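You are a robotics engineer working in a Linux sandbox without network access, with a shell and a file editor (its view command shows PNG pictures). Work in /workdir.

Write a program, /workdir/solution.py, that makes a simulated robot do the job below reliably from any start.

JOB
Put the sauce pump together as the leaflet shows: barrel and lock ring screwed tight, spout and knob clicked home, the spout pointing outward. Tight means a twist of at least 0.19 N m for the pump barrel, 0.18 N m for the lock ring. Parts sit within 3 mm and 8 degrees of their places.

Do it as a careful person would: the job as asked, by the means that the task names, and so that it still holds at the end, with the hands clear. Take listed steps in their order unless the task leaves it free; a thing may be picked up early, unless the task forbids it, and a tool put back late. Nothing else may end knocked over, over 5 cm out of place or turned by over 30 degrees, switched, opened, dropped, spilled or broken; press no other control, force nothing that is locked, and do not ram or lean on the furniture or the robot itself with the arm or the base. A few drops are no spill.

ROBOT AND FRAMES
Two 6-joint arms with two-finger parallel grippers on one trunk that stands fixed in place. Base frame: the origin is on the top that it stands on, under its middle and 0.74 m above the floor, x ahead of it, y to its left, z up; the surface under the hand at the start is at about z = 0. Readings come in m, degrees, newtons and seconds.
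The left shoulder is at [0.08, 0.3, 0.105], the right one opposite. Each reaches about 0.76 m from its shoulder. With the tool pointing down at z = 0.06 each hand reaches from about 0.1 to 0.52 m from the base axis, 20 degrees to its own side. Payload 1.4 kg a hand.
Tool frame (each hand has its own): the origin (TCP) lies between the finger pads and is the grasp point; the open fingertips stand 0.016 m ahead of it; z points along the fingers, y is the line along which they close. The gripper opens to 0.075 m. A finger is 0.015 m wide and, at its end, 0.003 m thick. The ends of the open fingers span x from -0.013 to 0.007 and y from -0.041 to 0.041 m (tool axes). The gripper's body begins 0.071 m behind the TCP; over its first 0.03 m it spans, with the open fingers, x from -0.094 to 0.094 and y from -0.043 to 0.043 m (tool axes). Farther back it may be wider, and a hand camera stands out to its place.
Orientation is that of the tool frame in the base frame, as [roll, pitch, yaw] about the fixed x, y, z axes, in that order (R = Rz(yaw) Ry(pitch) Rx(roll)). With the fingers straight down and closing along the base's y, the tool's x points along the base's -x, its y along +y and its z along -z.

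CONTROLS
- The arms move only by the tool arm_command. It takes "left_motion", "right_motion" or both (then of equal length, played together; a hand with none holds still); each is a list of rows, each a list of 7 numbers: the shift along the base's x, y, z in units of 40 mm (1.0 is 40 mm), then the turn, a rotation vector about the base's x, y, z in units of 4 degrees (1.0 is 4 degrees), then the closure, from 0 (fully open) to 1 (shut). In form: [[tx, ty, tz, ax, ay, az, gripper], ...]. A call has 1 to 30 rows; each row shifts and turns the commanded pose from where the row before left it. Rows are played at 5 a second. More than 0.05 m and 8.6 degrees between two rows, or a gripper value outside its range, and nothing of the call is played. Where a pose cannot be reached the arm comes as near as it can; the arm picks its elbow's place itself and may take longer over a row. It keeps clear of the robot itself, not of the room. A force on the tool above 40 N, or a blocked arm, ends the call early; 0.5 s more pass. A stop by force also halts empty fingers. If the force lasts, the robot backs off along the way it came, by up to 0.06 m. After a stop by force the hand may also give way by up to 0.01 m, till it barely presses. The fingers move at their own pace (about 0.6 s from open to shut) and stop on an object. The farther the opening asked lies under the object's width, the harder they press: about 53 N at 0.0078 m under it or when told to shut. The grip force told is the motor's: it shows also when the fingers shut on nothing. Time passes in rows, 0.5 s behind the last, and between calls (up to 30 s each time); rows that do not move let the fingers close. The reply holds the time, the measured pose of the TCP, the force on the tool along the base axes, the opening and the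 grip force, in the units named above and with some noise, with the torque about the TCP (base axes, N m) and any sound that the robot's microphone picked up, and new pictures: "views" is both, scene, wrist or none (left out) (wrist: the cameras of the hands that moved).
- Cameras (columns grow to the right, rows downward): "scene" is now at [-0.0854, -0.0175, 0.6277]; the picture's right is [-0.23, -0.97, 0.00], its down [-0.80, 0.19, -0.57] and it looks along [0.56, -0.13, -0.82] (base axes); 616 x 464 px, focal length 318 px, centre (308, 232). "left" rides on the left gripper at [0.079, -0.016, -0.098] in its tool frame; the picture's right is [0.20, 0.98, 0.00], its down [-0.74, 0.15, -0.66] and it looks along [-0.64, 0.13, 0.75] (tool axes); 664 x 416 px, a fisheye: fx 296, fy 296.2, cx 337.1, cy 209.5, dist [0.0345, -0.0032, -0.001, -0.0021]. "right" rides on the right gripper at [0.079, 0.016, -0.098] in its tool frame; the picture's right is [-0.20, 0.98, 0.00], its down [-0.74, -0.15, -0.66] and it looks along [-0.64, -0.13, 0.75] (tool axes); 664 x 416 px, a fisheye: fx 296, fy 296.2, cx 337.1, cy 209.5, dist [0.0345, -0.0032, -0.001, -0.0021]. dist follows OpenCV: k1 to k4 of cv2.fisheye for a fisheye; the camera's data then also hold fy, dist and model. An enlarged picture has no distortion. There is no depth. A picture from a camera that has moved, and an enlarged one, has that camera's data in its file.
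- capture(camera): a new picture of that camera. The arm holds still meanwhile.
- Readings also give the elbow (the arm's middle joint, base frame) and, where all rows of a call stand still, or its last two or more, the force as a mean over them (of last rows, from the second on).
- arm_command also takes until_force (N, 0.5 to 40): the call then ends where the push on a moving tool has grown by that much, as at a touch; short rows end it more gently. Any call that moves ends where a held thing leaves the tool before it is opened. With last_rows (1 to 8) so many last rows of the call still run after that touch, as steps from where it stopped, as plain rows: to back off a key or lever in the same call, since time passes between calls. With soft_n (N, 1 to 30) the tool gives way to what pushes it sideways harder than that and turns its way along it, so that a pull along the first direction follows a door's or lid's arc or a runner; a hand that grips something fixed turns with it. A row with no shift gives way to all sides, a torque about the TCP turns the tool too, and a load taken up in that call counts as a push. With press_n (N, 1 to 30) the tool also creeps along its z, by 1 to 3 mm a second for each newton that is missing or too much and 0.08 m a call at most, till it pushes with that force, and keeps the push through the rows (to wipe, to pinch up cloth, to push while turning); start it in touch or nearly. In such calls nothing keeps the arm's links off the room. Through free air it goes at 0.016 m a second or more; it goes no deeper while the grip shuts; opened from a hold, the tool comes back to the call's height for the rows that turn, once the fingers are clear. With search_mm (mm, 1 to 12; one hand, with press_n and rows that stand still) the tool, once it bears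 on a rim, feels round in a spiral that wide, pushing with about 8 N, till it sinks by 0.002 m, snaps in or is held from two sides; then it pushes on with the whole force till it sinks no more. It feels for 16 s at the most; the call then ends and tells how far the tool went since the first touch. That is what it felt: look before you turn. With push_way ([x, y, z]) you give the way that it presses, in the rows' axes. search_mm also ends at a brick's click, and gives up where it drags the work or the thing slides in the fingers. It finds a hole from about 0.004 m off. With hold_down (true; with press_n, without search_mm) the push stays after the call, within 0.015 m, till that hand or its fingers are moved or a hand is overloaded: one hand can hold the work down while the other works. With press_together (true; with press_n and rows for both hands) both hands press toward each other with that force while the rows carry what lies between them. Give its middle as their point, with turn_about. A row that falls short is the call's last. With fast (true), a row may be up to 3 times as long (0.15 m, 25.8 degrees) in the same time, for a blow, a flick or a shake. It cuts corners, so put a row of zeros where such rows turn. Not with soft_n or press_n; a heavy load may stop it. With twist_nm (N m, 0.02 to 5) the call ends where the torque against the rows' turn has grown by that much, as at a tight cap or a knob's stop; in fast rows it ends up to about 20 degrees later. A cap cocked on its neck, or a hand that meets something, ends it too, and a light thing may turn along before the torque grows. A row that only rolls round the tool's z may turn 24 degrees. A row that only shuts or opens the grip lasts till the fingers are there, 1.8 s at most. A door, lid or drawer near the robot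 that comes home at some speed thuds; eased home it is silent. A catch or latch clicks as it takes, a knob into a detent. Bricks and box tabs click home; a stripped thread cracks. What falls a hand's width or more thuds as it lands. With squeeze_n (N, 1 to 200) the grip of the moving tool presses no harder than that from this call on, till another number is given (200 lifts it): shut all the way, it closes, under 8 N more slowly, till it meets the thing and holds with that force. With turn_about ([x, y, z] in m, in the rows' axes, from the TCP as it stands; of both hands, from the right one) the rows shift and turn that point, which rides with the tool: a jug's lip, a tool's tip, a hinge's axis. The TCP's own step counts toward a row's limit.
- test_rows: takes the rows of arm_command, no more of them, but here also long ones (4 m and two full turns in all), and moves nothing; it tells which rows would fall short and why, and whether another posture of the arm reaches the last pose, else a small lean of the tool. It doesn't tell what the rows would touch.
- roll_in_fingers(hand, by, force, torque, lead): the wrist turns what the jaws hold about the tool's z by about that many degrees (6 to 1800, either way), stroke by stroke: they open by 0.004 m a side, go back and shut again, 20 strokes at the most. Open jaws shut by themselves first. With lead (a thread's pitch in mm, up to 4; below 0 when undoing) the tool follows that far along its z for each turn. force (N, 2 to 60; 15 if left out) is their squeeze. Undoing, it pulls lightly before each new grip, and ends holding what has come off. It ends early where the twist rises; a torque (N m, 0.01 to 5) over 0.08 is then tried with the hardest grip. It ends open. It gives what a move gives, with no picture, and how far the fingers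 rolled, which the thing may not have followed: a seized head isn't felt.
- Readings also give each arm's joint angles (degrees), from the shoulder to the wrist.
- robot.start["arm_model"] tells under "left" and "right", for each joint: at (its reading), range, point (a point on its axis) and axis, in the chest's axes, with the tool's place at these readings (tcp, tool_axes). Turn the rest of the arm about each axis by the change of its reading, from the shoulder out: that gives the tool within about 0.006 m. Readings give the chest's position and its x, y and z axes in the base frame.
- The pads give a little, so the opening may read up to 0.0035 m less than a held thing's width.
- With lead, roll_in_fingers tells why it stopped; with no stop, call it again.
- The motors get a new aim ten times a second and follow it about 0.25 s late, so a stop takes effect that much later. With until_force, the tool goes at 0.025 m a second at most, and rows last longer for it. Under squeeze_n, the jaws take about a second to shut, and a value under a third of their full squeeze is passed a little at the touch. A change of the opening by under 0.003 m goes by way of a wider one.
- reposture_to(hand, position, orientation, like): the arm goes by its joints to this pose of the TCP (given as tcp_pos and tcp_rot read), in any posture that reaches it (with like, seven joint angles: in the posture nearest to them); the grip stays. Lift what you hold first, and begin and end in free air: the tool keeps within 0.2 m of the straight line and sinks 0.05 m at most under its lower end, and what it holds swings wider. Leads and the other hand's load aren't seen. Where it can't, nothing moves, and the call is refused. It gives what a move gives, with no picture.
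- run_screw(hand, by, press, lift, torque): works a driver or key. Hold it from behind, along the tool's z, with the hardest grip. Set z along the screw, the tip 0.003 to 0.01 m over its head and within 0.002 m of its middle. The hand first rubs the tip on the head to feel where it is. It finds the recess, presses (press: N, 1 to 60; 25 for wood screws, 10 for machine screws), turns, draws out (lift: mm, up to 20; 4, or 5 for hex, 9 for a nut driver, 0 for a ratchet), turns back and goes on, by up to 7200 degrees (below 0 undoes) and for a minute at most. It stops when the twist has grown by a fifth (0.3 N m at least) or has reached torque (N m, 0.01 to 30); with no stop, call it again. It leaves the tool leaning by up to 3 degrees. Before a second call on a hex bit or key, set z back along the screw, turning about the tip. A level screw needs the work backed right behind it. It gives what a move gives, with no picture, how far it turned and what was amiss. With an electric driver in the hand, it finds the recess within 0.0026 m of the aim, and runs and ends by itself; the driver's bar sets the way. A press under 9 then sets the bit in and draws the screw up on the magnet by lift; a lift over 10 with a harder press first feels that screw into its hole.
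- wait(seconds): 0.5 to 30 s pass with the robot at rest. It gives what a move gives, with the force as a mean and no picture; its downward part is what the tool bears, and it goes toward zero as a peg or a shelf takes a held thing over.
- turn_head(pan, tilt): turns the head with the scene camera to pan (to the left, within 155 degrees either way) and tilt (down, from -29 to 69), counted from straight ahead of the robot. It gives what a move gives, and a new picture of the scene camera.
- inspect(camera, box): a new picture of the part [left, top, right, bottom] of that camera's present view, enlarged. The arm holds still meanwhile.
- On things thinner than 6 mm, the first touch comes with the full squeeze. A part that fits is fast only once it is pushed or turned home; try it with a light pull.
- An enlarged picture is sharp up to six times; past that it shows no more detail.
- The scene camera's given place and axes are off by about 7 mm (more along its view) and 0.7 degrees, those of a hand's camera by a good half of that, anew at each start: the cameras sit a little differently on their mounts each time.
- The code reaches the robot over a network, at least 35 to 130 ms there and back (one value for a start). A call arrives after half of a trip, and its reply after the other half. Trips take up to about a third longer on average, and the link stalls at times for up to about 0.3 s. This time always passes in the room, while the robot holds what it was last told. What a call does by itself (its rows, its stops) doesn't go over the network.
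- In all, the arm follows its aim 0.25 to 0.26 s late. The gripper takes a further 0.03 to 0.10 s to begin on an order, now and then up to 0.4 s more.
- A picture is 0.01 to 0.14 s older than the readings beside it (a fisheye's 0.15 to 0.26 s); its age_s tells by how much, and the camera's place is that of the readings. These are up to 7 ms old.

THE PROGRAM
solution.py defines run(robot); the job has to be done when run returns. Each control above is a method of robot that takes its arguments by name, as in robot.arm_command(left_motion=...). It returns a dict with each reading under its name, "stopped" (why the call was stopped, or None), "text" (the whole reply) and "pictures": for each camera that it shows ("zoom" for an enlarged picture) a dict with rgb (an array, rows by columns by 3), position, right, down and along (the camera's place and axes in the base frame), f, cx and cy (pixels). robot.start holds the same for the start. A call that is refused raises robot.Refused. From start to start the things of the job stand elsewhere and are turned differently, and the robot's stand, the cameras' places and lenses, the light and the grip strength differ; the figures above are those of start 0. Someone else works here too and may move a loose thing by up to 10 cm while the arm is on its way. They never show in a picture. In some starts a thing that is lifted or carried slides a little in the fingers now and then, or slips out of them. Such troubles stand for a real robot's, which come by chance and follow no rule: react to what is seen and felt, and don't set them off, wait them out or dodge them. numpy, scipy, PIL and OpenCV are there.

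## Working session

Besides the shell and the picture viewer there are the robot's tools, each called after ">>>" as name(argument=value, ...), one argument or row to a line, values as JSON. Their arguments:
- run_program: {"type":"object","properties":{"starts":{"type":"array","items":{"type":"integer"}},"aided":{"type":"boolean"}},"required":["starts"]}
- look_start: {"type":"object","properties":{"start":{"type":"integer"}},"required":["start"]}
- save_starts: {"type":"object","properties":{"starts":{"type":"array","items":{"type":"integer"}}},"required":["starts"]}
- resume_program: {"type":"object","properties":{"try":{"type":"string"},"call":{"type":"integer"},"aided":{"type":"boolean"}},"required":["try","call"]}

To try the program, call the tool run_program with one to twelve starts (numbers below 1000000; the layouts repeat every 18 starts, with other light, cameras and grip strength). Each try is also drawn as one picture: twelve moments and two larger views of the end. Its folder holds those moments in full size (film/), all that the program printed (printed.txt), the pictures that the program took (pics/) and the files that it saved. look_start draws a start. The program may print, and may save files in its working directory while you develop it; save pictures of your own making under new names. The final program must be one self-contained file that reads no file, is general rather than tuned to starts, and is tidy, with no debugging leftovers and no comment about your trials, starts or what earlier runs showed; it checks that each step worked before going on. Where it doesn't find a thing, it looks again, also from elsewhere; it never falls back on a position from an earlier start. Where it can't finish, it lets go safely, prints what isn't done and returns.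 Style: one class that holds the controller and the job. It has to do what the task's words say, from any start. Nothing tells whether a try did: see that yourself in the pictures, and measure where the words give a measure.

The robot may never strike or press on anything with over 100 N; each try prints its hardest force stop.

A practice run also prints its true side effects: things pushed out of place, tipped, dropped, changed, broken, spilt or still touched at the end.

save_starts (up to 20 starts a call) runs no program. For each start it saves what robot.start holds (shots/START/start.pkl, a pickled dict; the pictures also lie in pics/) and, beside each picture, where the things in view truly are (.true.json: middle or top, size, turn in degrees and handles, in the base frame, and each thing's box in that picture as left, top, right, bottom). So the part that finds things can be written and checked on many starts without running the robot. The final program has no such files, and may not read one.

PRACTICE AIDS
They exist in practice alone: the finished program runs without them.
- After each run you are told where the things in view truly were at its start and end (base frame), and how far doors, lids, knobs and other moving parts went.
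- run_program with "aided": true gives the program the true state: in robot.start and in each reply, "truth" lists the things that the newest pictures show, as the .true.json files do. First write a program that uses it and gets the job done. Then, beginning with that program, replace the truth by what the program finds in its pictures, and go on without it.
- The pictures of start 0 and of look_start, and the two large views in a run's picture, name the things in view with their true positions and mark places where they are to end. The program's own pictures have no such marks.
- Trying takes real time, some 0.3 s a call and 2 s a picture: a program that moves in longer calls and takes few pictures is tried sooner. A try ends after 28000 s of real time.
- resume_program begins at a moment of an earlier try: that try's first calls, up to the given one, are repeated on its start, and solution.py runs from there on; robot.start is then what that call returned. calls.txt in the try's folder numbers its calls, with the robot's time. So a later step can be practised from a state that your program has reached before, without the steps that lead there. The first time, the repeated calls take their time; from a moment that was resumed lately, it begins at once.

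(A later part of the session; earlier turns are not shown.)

```bash
cd /workdir && cat src/10_geometry* src/20_calibration* src/30_shapes* src/35_parts*
```

```text
"""Puts the sauce pump together.

The program first calibrates the scene camera and both arms on the tape frame of the bench. It
finds the parts by fitting their known shapes to the edges in enlarged pictures, and it measures
every part again in the hand before it fits it. Lengths are in m, angles in radians unless named.
"""
from collections import namedtuple
from itertools import product

import cv2
import numpy as np
from scipy.ndimage import binary_closing, label, maximum, median_filter
from scipy.optimize import least_squares
from scipy.spatial import cKDTree
from scipy.spatial.transform import Rotation
from scipy.stats import siegelslopes

MM = 0.001
DEG = np.pi / 180
UP = np.array([0.0, 0.0, 1.0])


# ---------------------------------------------------------------- poses

def rot_x(a):
    return np.array([[1, 0, 0], [0, np.cos(a), -np.sin(a)], [0, np.sin(a), np.cos(a)]])


def rot_y(a):
    return np.array([[np.cos(a), 0, np.sin(a)], [0, 1, 0], [-np.sin(a), 0, np.cos(a)]])


def rot_z(a):
    return np.array([[np.cos(a), -np.sin(a), 0], [np.sin(a), np.cos(a), 0], [0, 0, 1]])


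def rotation(vector):
    return Rotation.from_rotvec(vector).as_matrix()


def rotation_vector(R):
    return Rotation.from_matrix(R).as_rotvec()


def pose(R=np.eye(3), p=(0, 0, 0)):
    T = np.eye(4)
    T[:3, :3], T[:3, 3] = R, p
    return T


def inverse(T):
    return pose(T[:3, :3].T, -T[:3, :3].T @ T[:3, 3])


def apply(T, points):
    return np.asarray(points) @ T[:3, :3].T + T[:3, 3]


def nudge(x):
    """The pose of a shift x[:3] and a rotation vector x[3:]."""
    return pose(rotation(x[3:6]), x[:3])


def shifted(T, shift):
    return pose(T[:3, :3], T[:3, 3] + shift)


def standing(x, y, z=0.0, yaw=0.0):
    return pose(rot_z(yaw), (x, y, z))


def heading(T):
    return np.arctan2(T[1, 0], T[0, 0])


def lean(T):
    return np.arccos(np.clip(T[2, 2], -1, 1))


def wrapped(angle):
    return (angle + np.pi) % (2 * np.pi) - np.pi


def norm(v):
    return np.linalg.norm(v, axis=-1)


def unit(v):
    return v / (norm(v)[..., None] + 1e-12)


def tool_axes(yaw, tilt=0.0):
    """Fingers down, the camera looking toward yaw, the fingers leaning that way by tilt."""
    return rot_z(yaw) @ rot_y(-tilt) @ np.diag([-1.0, 1.0, -1.0])


# ---------------------------------------------------------------- arms

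SIDE, OTHER = {"left": 1, "right": -1}, {"left": "right", "right": "left"}
UPPER_ARM, FOREARM, WRIST_LINK = 0.264, np.array([-0.06, 0.0, 0.245]), 0.074
WRIST = np.array([-0.044, 0.0, -0.1663])
JOINT_LOW = np.array([-140, -85, 22, -88, -88, -118]) * DEG
JOINT_HIGH = np.array([140, 115, 165, 88, 88, 118]) * DEG
FULL_OPENING = 0.075


def shoulder(hand):
    return np.array([0.06, 0.3 * SIDE[hand], 0.105])


def link_frames(hand, q):
    """The frames of the six joints and of the tool."""
    steps = ((rot_z(q[0]), shoulder(hand)), (rot_y(q[1]), (0.02, 0, 0)), (rot_y(q[2]), (0, 0, UPPER_ARM)),
             (rot_y(q[3]), FOREARM), (rot_x(q[4]), (0, 0, WRIST_LINK)), (rot_z(q[5]), (0, 0, 0)),
             (np.eye(3), -WRIST))
    frames = [np.eye(4)]
    for R, p in steps:
        frames.append(frames[-1] @ pose(R, p))
    return frames[1:]


def joint_angles(hand, T):
    """The elbow-up joint angles for a tool pose; a pose out of range gives a stretched arm."""
    wrist = apply(T, WRIST) - shoulder(hand)
    swing = np.arctan2(wrist[1], wrist[0])
    R = rot_z(-swing) @ T[:3, :3]
    bend = -np.arcsin(np.clip(R[1, 2], -1, 1))
    pitch = np.arctan2(R[0, 2], R[2, 2]) % (2 * np.pi)
    roll = heading(rot_x(-bend) @ rot_y(-pitch) @ R)
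    out = np.hypot(wrist[0], wrist[1]) - 0.02 - WRIST_LINK * np.sin(pitch)
    up = wrist[2] - WRIST_LINK * np.cos(pitch)
    fore = norm(FOREARM)
    fold = np.arccos(np.clip((out ** 2 + up ** 2 - UPPER_ARM ** 2 - fore ** 2) / (2 * UPPER_ARM * fore), -1, 1))
    lift = np.arctan2(out, up) - np.arctan2(fore * np.sin(fold), UPPER_ARM + fore * np.cos(fold))
    elbow = fold + np.arctan2(-FOREARM[0], FOREARM[2])
    return np.array([swing, lift, elbow, pitch - lift - elbow, bend, roll])


def gravity_load(hand, q):
    """Roughly the torque of the arm's own weight on each joint."""
    frames = link_frames(hand, q)
    at = [F[:3, 3] for F in frames]
    masses = ((1, (at[1] + at[2]) / 2, 1.2), (2, (at[2] + at[3]) / 2, 1.0), (3, at[4], 0.45),
              (5, apply(frames[5], (0.01, 0, 0.07)), 1.0))
    load = np.zeros(6)
    for joint, axis in enumerate((2, 1, 1, 1, 0, 2)):
        arm = sum(mass * (centre - at[joint]) for link, centre, mass in masses if link >= joint)
        load[joint] = 9.8 * (arm[0] * frames[joint][1, axis] - arm[1] * frames[joint][0, axis])
    return load


def nominal_mount(hand):
    """The hand camera's pose in the tool frame, as drawn."""
    s = SIDE[hand]
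    axes = np.array([[0.203 * s, 0.979, 0.0], [-0.737, 0.153 * s, -0.658], [-0.644, 0.133 * s, 0.753]]).T
    return pose(Rotation.from_matrix(axes).as_matrix(), (0.0787, -0.0163 * s, -0.0976))


# ---------------------------------------------------------------- pictures

def project(picture, points, camera=None):
    """Pixel places of points; the pixel in row 0, column 0 spans from 0 to 1."""
    camera = picture["pose"] if camera is None else camera
    c = (np.asarray(points) - camera[:3, 3]) @ camera[:3, :3]
    if "dist" in picture:
        off = np.hypot(c[..., 0], c[..., 1]) + 1e-12
        angle = np.arctan2(off, c[..., 2])
        scale = angle * np.polyval([*picture["dist"][::-1], 1], angle ** 2) / off
    else:
        scale = 1 / np.maximum(c[..., 2], 1e-6)
    focal = (picture["f"], picture.get("fy", picture["f"]))
    return c[..., :2] * scale[..., None] * focal + (picture["cx"], picture["cy"])


def sight_lines(picture, pixels):
    """Unit rays through pixels, in the camera's frame."""
    xy = (np.asarray(pixels, float) - (picture["cx"], picture["cy"])) / (picture["f"], picture.get("fy", picture["f"]))
    if "dist" not in picture:
        return unit(np.concatenate([xy, np.ones_like(xy[..., :1])], -1))
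    off = angle = norm(xy)[..., None] + 1e-12
    for _ in range(8):
        angle = off / np.polyval([*picture["dist"][::-1], 1], angle ** 2)
    return np.concatenate([xy / off * np.sin(angle), np.cos(angle)], -1)


def on_plane(picture, pixels, z=0.0):
    camera = picture["pose"]
    rays = sight_lines(picture, pixels) @ camera[:3, :3].T
    return camera[:3, 3] + rays * ((z - camera[2, 3]) / rays[..., 2:])


def sample(image, pixels):
    """A float image's values at pixel places of any shape; NaN outside it."""
    flat = np.clip(pixels.reshape(-1, 2) - 0.5, -10, 5000).astype(np.float32)
    block = np.vstack([flat, np.zeros((1000 - len(flat) % 1000, 2), np.float32)]).reshape(-1, 1000, 2)
    values = cv2.remap(image, block, None, cv2.INTER_LINEAR, borderValue=(np.nan,) * 4)
    return values.reshape(-1, *image.shape[2:])[:len(flat)].reshape(pixels.shape[:-1] + image.shape[2:])


def blurred(image, sigma):
    return cv2.GaussianBlur(image, (0, 0), sigma)


def yellowness(rgb):
    return (np.minimum(rgb[..., 0], 1.25 * rgb[..., 1]) - rgb[..., 2]) / (rgb.mean(-1) + 15)


def off_line(camera, points, tangents, rays):
    """The angle by which each ray of the camera misses its line."""
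    across = unit(np.cross(points - camera[:3, 3], tangents))
    return (across * (rays @ camera[:3, :3].T)).sum(-1)


def robust_fit(residuals, start, scale=0.4):
    return least_squares(residuals, start, loss="soft_l1", f_scale=scale, x_scale=1e-3, max_nfev=25, ftol=1e-5)


# ---------------------------------------------------------------- landmarks and calibration

TAPE_SIZE, TAPE_WIDTH = np.array([0.268, 0.568]), 0.012
PLATE_HOLES = np.array([[x, s * y, 0.0] for s in (1, -1) for y in (0.21, 0.25) for x in (0.04, 0.08)])


def tape_line(frame):
    """Points and tangents on the middle of the tape frame (x, y, yaw, depth, width)."""
    points, tangents = [], []
    for along, count in ((0, 20), (1, 40)):
        for side in (-1, 1):
            p = np.zeros((count, 3))
            p[:, along] = np.linspace(-1, 1, count) * (frame[3 + along] / 2 - 0.015)
            p[:, 1 - along] = side * frame[4 - along] / 2
            points.append(p)
            tangents.append(np.tile(np.eye(3)[along], (count, 1)))
    place = standing(frame[0], frame[1], 0, frame[2])
    return apply(place, np.vstack(points)), np.vstack(tangents) @ place[:3, :3].T


def yellow_map(picture, sigma):
    return blurred(np.clip(yellowness(picture["rgb"]) - 0.15, 0, 0.5), sigma)


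def guess_tape(picture):
    """The tape frame, to a centimetre, from a whole scene picture."""
    yellow = yellow_map(picture, 1.5)
    shifts = np.array(list(product(np.arange(0.2, 0.5, 0.008), np.arange(-0.3, 0.3, 0.008), [0.0])))
    best = []
    for yaw in np.arange(-12, 13, 2) * DEG:
        points = tape_line([0, 0, yaw, *TAPE_SIZE])[0][::2]
        score = np.nansum(sample(yellow, project(picture, shifts[:, None] + points)), 1)
        best.append((score.max(), *shifts[score.argmax(), :2], yaw))
    return np.array([*max(best)[1:], *TAPE_SIZE])


def see_tape(picture, camera, frame, reach):
    """Indices into tape_line where the tape is plainly seen, and the rays to its middle there."""
    points, tangents = tape_line(frame)
    across, step = np.cross(tangents, UP), 0.4 * MM
    offsets = np.arange(-TAPE_WIDTH / 2 - reach, TAPE_WIDTH / 2 + reach, step)
    strips = sample(picture["rgb"], project(picture, points[:, None] + offsets[:, None] * across[:, None], camera))
    found, middles = [], []
    for i in np.nonzero(np.isfinite(strips).all((1, 2)))[0]:
        yellow, grey = yellowness(strips[i]), strips[i].mean(-1)
        low, high = np.percentile(yellow, (15, 85))
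        level = (low + high) / 2
        flanks = np.nonzero(np.diff(yellow > level))[0]
        if high - low < 0.4 or grey.min() < 0.55 * np.median(grey) or len(flanks) != 2 or yellow[0] > level:
            continue
        edges = offsets[flanks] + step * (level - yellow[flanks]) / (yellow[flanks + 1] - yellow[flanks])
        if abs(edges[1] - edges[0] - TAPE_WIDTH) < 3 * MM:
            found.append(i)
            middles.append(points[i] + edges.mean() * across[i])
    return np.array(found, int), unit(apply(inverse(camera), np.reshape(middles, (-1, 3))))


def see_plate_holes(tiles):
    """Rays to the holes in the arms' base plates, as (index into PLATE_HOLES, ray)."""
    found = []
    for tile in tiles:
        grey = tile["rgb"].mean(-1)
        bright = (grey > 1.45 * cv2.medianBlur(grey.astype(np.uint8), 31)).astype(np.uint8)
        _, _, stats, centres = cv2.connectedComponentsWithStats(bright)
        for (_, _, width, height, area), centre in zip(stats[1:], centres[1:] + 0.5):
            spot = on_plane(tile, centre)
            size = 0.0056 * tile["f"] / ((spot - tile["pose"][:3, 3]) @ tile["pose"][:3, 2])
            round_hole = 0.7 < min(width, height) / size and max(width, height) / size < 1.5 and area > 0.5 * size ** 2
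            if round_hole and norm(PLATE_HOLES - spot).min() < 0.04:
                found.append((spot, sight_lines(tile, centre)))
    matches = []
    for first in (0, 4) if found else ():
        misses = np.array([spot for spot, _ in found])[:, None] - PLATE_HOLES[first:first + 4]
        shift = max(misses.reshape(-1, 3), key=lambda s: (norm(misses - s) < 0.005).any(0).sum() - 60 * norm(s))
        fits = norm(misses - shift) < 0.005
        if fits.any(0).sum() >= 3:
            matches += [(first + hole, found[k][1]) for k, hole in zip(*np.nonzero(fits))]
    return matches


def calibrate_scene(whole, tiles):
    """The true pose of the scene camera and the tape frame, or None if the landmarks are missing."""
    holes = see_plate_holes(tiles)
    if len({hole for hole, _ in holes}) < 5:
        return None
    spots, hole_rays = PLATE_HOLES[[hole for hole, _ in holes]], np.array([ray for _, ray in holes])
    camera, frame = whole["pose"], guess_tape(whole)
    x, seen, rays = np.r_[np.zeros(6), frame], [], []

    def residuals(x, with_holes):
        trial = camera @ nudge(x)
        points, tangents = tape_line(x[6:])
        hole_misses = np.cross(unit(apply(inverse(trial), spots)), hole_rays).ravel()
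        return np.r_[1200 * off_line(trial, points[seen], tangents[seen], rays), 2400 * with_holes * hole_misses,
                     x[:3] / 0.02, x[3:6] / 0.04, (x[9:] - TAPE_SIZE) / 0.002]

    for reach, with_holes in ((0.016, 0), (0.012, 1), (0.008, 1)):
        views = [see_tape(tile, camera @ nudge(x), x[6:], reach) for tile in tiles]
        seen, rays = (np.concatenate(column) for column in zip(*views))
        if len(seen) < 30:
            return None
        x = robust_fit(lambda x: residuals(x, with_holes), x).x
    return camera @ nudge(x), x[6:]


# An arm's errors: its base (6), joint zeros (6), sag under load (6) and the camera's mount (6).
ERROR_SPREAD = np.repeat([0.012, 0.02, 0.04, 0.006, 0.004, 0.01], [3, 3, 6, 6, 3, 3])
Sighting = namedtuple("Sighting", "joints load points tangents rays")


def camera_pose(hand, errors, joints, load):
    """Where the hand camera truly is at these joint readings."""
    tool = link_frames(hand, joints + errors[6:12] + errors[12:18] * load)[-1]
    return nudge(errors[:6]) @ tool @ nominal_mount(hand) @ nudge(errors[18:])


def aim_at_tape(picture, camera, frame, doubt):
    """The camera pose, turned by about doubt at most, from which the tape is seen as in the picture."""
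    points, tangents = tape_line(frame)
    pivot = np.array([0.0, 0.0, 0.12])
    turns = np.array(list(product(np.linspace(-2, 2, 13) * doubt, repeat=3)))
    seen = np.einsum("kji,nj->kni", rotation(turns), apply(inverse(camera), points) - pivot) + pivot
    score = np.nansum(sample(yellow_map(picture, 3), project(picture, seen, np.eye(4))), 1)
    turn = turns[np.argmax(score - 0.5 * (norm(turns) / doubt) ** 2)]
    x = np.r_[pivot - rotation(turn) @ pivot, turn]
    for reach in (0.014, 0.014, 0.008):
        found, rays = see_tape(picture, camera @ nudge(x), frame, reach)
        if len(found) < 12:
            return None
        x = robust_fit(lambda x: np.r_[300 * off_line(camera @ nudge(x), points[found], tangents[found], rays),
                                       x[:3] / 0.02, x[3:] / 0.2], x).x
    return camera @ nudge(x)


def sight_tape(hand, picture, errors, frame, search=0.0):
    """What a hand picture shows of the tape, which is looked for up to the angle search from its expected place."""
    load = gravity_load(hand, picture["joints"])
    camera = camera_pose(hand, errors, picture["joints"], load)
    camera = aim_at_tape(picture, camera, frame, search) if search else camera
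    if camera is None:
        return None
    found, rays = see_tape(picture, camera, frame, 0.007)
    points, tangents = tape_line(frame)
    return Sighting(picture["joints"], load, points[found], tangents[found], rays)


def fit_arm(hand, sightings, errors):
    """The arm's errors that explain the sightings, and how many pixels are left unexplained."""
    def residuals(x):
        misses = [300 * off_line(camera_pose(hand, x, s.joints, s.load), s.points, s.tangents, s.rays) for s in sightings]
        return np.concatenate(misses + [0.6 * x / ERROR_SPREAD])

    fit = robust_fit(residuals, errors, 0.5)
    return fit.x, np.median(np.abs(fit.fun))


def calibrate_arm(hand, pictures, frame):
    """The arm's errors from hand pictures of the tape frame, or None if these do not agree."""
    errors, sightings = np.zeros(24), []
    for picture in pictures:
        sighting = sight_tape(hand, picture, errors, frame, (4 if len(sightings) < 4 else 1.5) * DEG)
        if sighting is not None:
            sightings.append(sighting)
            errors = fit_arm(hand, sightings, errors)[0] if len(sightings) in (4, 8) else errors
    if len(sightings) < 6:
        return None
    errors = fit_arm(hand, sightings, errors)[0]
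    sightings = [sight_tape(hand, picture, errors, frame) for picture in pictures]
    errors, left = fit_arm(hand, sightings, errors)
    return errors if left < 0.5 and sum(len(s.rays) > 15 for s in sightings) >= 6 else None


# The outline of a fingertip as the hand camera sees it, in mm from the middle of its inner face.
FINGER_OUTLINE = np.array([(-32.2, 0.9, -17.2), (-16.3, 0.3, 2.8), (-4.2, -0.1, 14), (6, -0.1, 14), (6, 2.8, 14),
                           (6, 7.6, -12.7), (6, 13.7, -27.2)]) * MM


def calibrate_mount(hand, errors, pictures):
    """The hand camera's pose in the frame of the fingers, from pictures taken with the jaws open."""
    steady = np.percentile([picture["rgb"] for picture in pictures], 85, axis=0).astype(np.float32)
    picture = dict(pictures[0], rgb=steady, pose=nominal_mount(hand) @ nudge(errors[18:]))
    along = np.linspace(0.15, 0.85, 8)[:, None, None]
    points = (FINGER_OUTLINE[:-1] + along * np.diff(FINGER_OUTLINE, axis=0)).reshape(-1, 3) + (0, FULL_OPENING / 2, 0)
    tangents = np.tile(unit(np.diff(FINGER_OUTLINE, axis=0)), (len(along), 1))
    points, tangents = (np.vstack([v, v * (1, -1, 1)]) for v in (points, tangents))
    field = blurred(edge_field(np.minimum(steady, np.median(steady) * 0.7), 1.2), 1)
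    shifts = np.array(list(product(np.arange(-4, 5), np.arange(-4, 5), np.arange(-16, 17)))) * MM
    scores = agreement(field, project(picture, points - shifts[:, None]), edge_normals(picture, points, tangents)[1])
    camera, shift = picture["pose"], shifts[scores.mean(1).argmax()]
    for reach in (1.2 * MM, 0.8 * MM):
        rays, weights = nearest_edges(dict(picture, pose=shifted(camera, shift)), points, tangents, reach)
        shift = robust_fit(lambda s: 300 * weights * off_line(shifted(camera, s), points, tangents, rays), shift).x
    return shifted(camera, shift)


# ---------------------------------------------------------------- shapes

Block = namedtuple("Block", "radius low high edges bevel x half")
Shape = namedtuple("Shape", "colour blocks bores pipe wire", defaults=((), (), None, None))


def block(radius, low, high, edges="", bevel=0, x=0, half=(0, 0)):
    """An upright cylinder, or a plate with round corners, in mm. Its edges that show in pictures are named
    by letters: t for top, b for bottom, s for sides. It narrows by bevel at the top, or widens if that is below 0."""
    return Block(radius * MM, low * MM, high * MM, edges, bevel * MM, x * MM, np.array(half) * MM)


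def pipe(*knots):
    """A bent rod in the x-z plane through knots (x, z, radius) in mm, as a chain of balls."""
    knots = np.array(knots) * MM
    run = np.r_[0, np.cumsum(norm(np.diff(knots[:, :2], axis=0)))]
    x, z, radius = (np.interp(np.linspace(0, run[-1], int(run[-1] / 0.003) + 1), run, k) for k in knots.T)
    return np.c_[x, 0 * x, z, radius]


def coil(radius, wire, turns, heights):
    """A spring whose wire passes these heights after these turns, in mm, as a chain of balls."""
    along = np.arange(turns[0], turns[-1], 1 / 32)
    return MM * np.c_[radius * np.cos(2 * np.pi * along), radius * np.sin(2 * np.pi * along),
                      np.interp(along, turns, heights), np.full(len(along), wire)]


def block_distance(b, points):
    out_x, out_y = np.abs(points[..., 0] - b.x) - b.half[0], np.abs(points[..., 1]) - b.half[1]
    narrowing = np.sign(b.bevel) * np.clip(points[..., 2] - b.high + abs(b.bevel), 0, abs(b.bevel))
    side = np.hypot(np.maximum(out_x, 0), np.maximum(out_y, 0)) - b.radius + narrowing
    end = np.maximum(b.low - points[..., 2], points[..., 2] - b.high)
    return np.hypot(np.maximum(side, 0), np.maximum(end, 0)) + np.minimum(np.maximum(side, end), 0)


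def distance(shape, points):
    """How far points, given in the shape's frame, lie outside it; below 0 inside."""
    d = np.full(points.shape[:-1], 1.0)
    for b in shape.blocks:
        d = np.minimum(d, block_distance(b, points))
    for b in shape.bores:
        wider = b._replace(low=b.low - MM, high=b.high + MM, bevel=b.bevel - MM * (b.bevel < 0))
        d = np.maximum(d, -block_distance(wider, points))
    if shape.pipe is not None:
        squares = (points ** 2).sum(-1)[..., None] - 2 * points @ shape.pipe[:, :3].T + (shape.pipe[:, :3] ** 2).sum(1)
        d = np.minimum(d, (np.sqrt(np.abs(squares)) - shape.pipe[:, 3]).min(-1))
    return d


def rim(b, z, spacing):
    """Points and tangents round a block at height z."""
    count = 4 * max(5, int(np.pi * b.radius / 2 / spacing)) if not b.half.any() else 4 * max(1, int(b.radius / spacing))
    angles = (np.arange(count) + 0.5) * 2 * np.pi / count
    out = np.c_[np.cos(angles), np.sin(angles)]
    points, normals = [np.sign(out) * b.half + b.radius * out], [out]
    for axis, side in product((0, 1), (-1, 1)):
        run = np.arange(spacing / 2 - b.half[1 - axis], b.half[1 - axis], spacing)[:, None]
        normals.append(np.tile(side * np.eye(2)[axis], (len(run), 1)))
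        points.append(normals[-1] * (b.half + b.radius) + run * np.eye(2)[1 - axis])
    points, normals = np.vstack(points) + (b.x, 0), np.vstack(normals)
    return np.c_[points, np.full(len(points), z)], np.c_[-normals[:, 1], normals[:, 0], np.zeros(len(points))]


def flanks(b, eye, spacing):
    """The upright lines along which a block's side turns away from the eye."""
    heights = np.arange(b.low + spacing / 2, b.high, spacing)
    for corner, side in product(product((-1, 1), repeat=2), (-1, 1)):
        centre = b.half * corner + (b.x, 0)
        to_eye = eye[:2] - centre
        angle = np.arctan2(to_eye[1], to_eye[0]) + side * np.arccos(b.radius / max(norm(to_eye), b.radius))
        out = np.array([np.cos(angle), np.sin(angle)])
        if (out * corner > 0).all():
            yield np.c_[np.tile(centre + b.radius * out, (len(heights), 1)), heights], np.tile(UP, (len(heights), 1))


def pipe_outline(chain, eye):
    centres, radii = chain[:, :3], chain[:, 3:]
    if len(chain) == 1:
        view = unit(eye - centres[0])
        across = unit(np.cross(view, (0.3, 1, 0)))
        out = rotation(np.linspace(0, 2 * np.pi, 40, endpoint=False)[:, None] * view) @ across
        return [(centres + radii * out, np.cross(view, out))]
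    along = unit(np.gradient(centres, axis=0))
    return [(centres + side * radii * unit(np.cross(along, eye - centres)), along) for side in (-1, 1)]


def sight_steps(points, eye, reach=150):
    """Points on the lines from points toward the eye, up to reach in mm."""
    return points[:, None] + unit(eye - points)[:, None] * np.r_[1:30:1.5, 30:reach:3][:, None] * MM


def outline(shape, eye, spacing=0.0025):
    """Points and tangents of the shape's edges that are seen from eye, all in the shape's frame."""
    if shape.wire is not None:
        return tuple(np.vstack(column) for column in zip(*pipe_outline(shape.wire, eye)))
    lines = [] if shape.pipe is None else pipe_outline(shape.pipe, eye)
    for b in (*shape.blocks, *shape.bores):
        rims = {("b", b.radius, b.low), ("t", b.radius, b.high - abs(b.bevel)), ("t", b.radius - b.bevel, b.high)}
        lines += [rim(b._replace(radius=radius), z, spacing) for letter, radius, z in sorted(rims) if letter in b.edges]
        lines += flanks(b, eye, spacing) if "s" in b.edges else []
    points, tangents = (np.vstack(column) for column in zip(*lines))
    seen = (distance(shape, sight_steps(points, eye)).min(1) > -0.2 * MM) & (np.abs(distance(shape, points)) < 0.5 * MM)
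    return points[seen], tangents[seen]


def joint_outline(solids, eye, spacing=0.0025):
    """As outline, for several (shape, pose) that hide each other."""
    lines = []
    for k, (shape, T) in enumerate(solids):
        points, tangents = outline(shape, apply(inverse(T), eye), spacing)
        points, tangents = apply(T, points), tangents @ T[:3, :3].T
        seen = distance_to(solids[:k] + solids[k + 1:], sight_steps(points, eye)).min(1) > 0.1 * MM
        lines.append((points[seen], tangents[seen]))
    return tuple(np.vstack(column) for column in zip(*lines))


def surface(shape, spacing=0.006):
    """Points all over the shape."""
    points = []
    for b in shape.blocks:
        points += [rim(b, z, spacing)[0] for z in np.linspace(b.low, b.high, int((b.high - b.low) / spacing) + 2)]
        for inset in np.arange(spacing, b.radius + b.half[1], spacing):
            inner = b._replace(radius=max(b.radius - inset, 0), half=b.half - max(inset - b.radius, 0))
            points.append(rim(inner, b.high, 1.5 * spacing)[0])
    if shape.pipe is not None:
        ways = unit(np.array([way for way in product((-1, 0, 1), repeat=3) if any(way)], float))
        points.append((shape.pipe[::2, None, :3] + shape.pipe[::2, None, 3:] * ways).reshape(-1, 3))
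    points = np.vstack(points)
    points = points[distance(shape, points) < 0.5 * MM]
    return points[np.unique(np.round(points / (0.6 * spacing)), axis=0, return_index=True)[1]]


def extent(shape):
    """The radius round the origin within which the shape lies."""
    reaches = [np.hypot(abs(b.x) + norm(b.half) + b.radius, b.high) for b in shape.blocks]
    return max(reaches + ([] if shape.pipe is None else list(norm(shape.pipe[:, :3]) + shape.pipe[:, 3])))


def distance_to(solids, points):
    """How far points lie from the nearest of the solids, each a (shape, pose); at least 0.02 if far."""
    d = np.full(points.shape[:-1], 0.02)
    for shape, T in solids:
        near = norm(points - T[:3, 3]) < extent(shape) + 0.02
        if near.any():
            d[near] = np.minimum(d[near], distance(shape, apply(inverse(T), points[near])))
    return d


def floor_distance(solids, points):
    """How far points lie outside the patches of bench that the standing solids take up."""
    d = np.full(points.shape[:-1], 1.0)
    for shape, T in solids:
        local = apply(inverse(T), points) * (1, 1, 0)
        for b in shape.blocks:
            d = np.minimum(d, block_distance(b._replace(low=-1, high=1), local)) if b.low < 0.01 else d
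        d = d if shape.blocks else np.minimum(d, norm(local) - shape.pipe[0, 3])
    return d


def rod_distance(points, a, b, radius):
    along = np.clip((points - a) @ (b - a) / ((b - a) @ (b - a)), 0, 1)
    return norm(points - a - along[..., None] * (b - a)) - radius


def outside(*gaps):
    """The distance from a box-like solid, given the gaps to it along its three axes."""
    return np.sqrt(sum(np.maximum(gap, 0) ** 2 for gap in gaps)) + np.minimum(np.maximum.reduce(gaps), 0)


FINGER_TIP = 0.0165


def finger_distance(points, opening):
    """How far points in the tool frame lie from the fingers, which are flat blades that widen upward."""
    x, y, z = points[..., 0] / MM, (np.abs(points[..., 1]) - opening / 2) / MM, points[..., 2] / MM
    rear, thick = np.interp(z, (-58, -45, -17, 14), (-92, -62, -33, -4.5)), np.interp(z, (-58, -27, -13, 14), (37, 14, 7.6, 3))
    return MM * outside(np.maximum(x - 6.5, 0.7 * (rear - x)), np.maximum(-y, 0.95 * (y - thick)),
                        np.maximum(z - FINGER_TIP / MM, -70 - z))


def body_distance(hand, points):
    """How far points in the tool frame lie from the gripper's rail, motor and camera."""
    rail = outside(*np.moveaxis(np.abs(points - (-0.043, 0, -0.08)) - (0.051, 0.05, 0.02), -1, 0))
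    motor = rod_distance(points, np.array([-0.044, 0, -0.1]), WRIST, 0.036)
    camera = np.array([0.084, -0.016 * SIDE[hand], -0.104])
    return np.minimum.reduce([rail, motor, norm(points - camera) - 0.026,
                              rod_distance(points, camera, np.array([0.0, 0.0, -0.125]), 0.016)])


# Each part stands on z = 0 with its main axis through the origin. The sizes are those of the edges
# that show in pictures.
COLLAR = Shape("yellow", [block(12, 0.4, 10, "tbs", 0.4)], [block(6.35, 0.3, 10, "tb", -0.8)])
SHAPES = {
    "foot": Shape("steel", [block(19.9, 2.6, 18.2, "tb", 0.85, 26, (35.9, 7.95)), block(15, 17, 29.9, "ts", 0.4),
                            block(13, 17, 43.7, "ts", 0.35, 58)],
                  [block(10.35, 18, 29.9, "t", -1.1), block(9.35, 18, 43.7, "t", -1.5, 58)]),
    "large ball": Shape("steel", pipe=pipe((0, 9.5, 9.5))),
    "small ball": Shape("steel", pipe=pipe((0, 6.5, 6.5))),
    "barrel": Shape("steel", [block(19.8, 0.2, 64, "bs"), block(24.9, 64, 67.9, "t", 0.4), block(18.5, 67, 99.8, "ts", 0.5)],
                    [block(15.3, 0, 99.8, "t", -1.2)]),
    "spring": Shape("wire", [block(14, 0, 35.5, "tbs")], wire=coil(13.15, 0.7, (-0.9, 0, 4.22, 5.1), (0.9, 2.45, 33.7, 35.3))),
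    "plunger": Shape("white", [block(14.9, 1.5, 13.1, "tb"), block(14.9, 5.3, 8.8, "tb"), block(6, 12, 98.7, "ts", 1.15)]),
    "gasket": Shape("red", [block(25.85, 0.2, 7.85, "tbs", 0.35)], [block(18.9, 0.6, 7.85, "tb", -0.75)]),
    "lid": Shape("black", [block(12, 0, 2.9, "tb", 0, 25, (58, 28)), block(25.1, 2, 13.2, "t")],
                 [block(18.95, 0, 13.2, "tb"), block(9.7, 0, 2.9, "tb", 0, 58)]),
    "ring": Shape("white", [block(24.6, 2.2, 16, "bs"), block(23.4, 0, 18.9, "t", 0.4), block(19.35, 15, 18.9, "t")],
                  [block(6.5, 14.8, 18.9, "tb"), block(18.8, 0, 13.8)]),
    "collar": COLLAR,
    "second collar": COLLAR,
    "knob": Shape("red", [block(16.8, 0.8, 5, "b"), block(16.85, 5, 11.6, "ts"), block(14.35, 11, 21.8, "t")]),
    "stand": Shape("green", [block(14, 5, 32.8, "ts"), block(6, 0, 5.8, "tb", 0, -52, (79, 24))],
                   [block(10.6, 5, 32.8, "t"), block(7, 4, 5.8, "t", 0, -112), block(4.9, 4, 5.8, "t", 0, -64)]),
    "spout": Shape("steel", [block(9, 0, 105, "bs")], pipe=pipe((0, 105, 9), (2.5, 114, 9), (13.8, 119.5, 9), (32.6, 119.4, 8.5),
                                                                (45.4, 116.8, 7.2), (52.3, 111.1, 6.7), (54.8, 102, 6.2))),
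}
POST = Shape("black", [block(54, 0, 25), block(36, 25, 110), block(26, 110, 560)])
ARM_BASE = Shape("black", [block(5, 0, 6, half=(32, 96)), block(50, 0, 140)])
FIXTURES = [(POST, np.eye(4))] + [(ARM_BASE, standing(*shoulder(hand)[:2])) for hand in SIDE]
```

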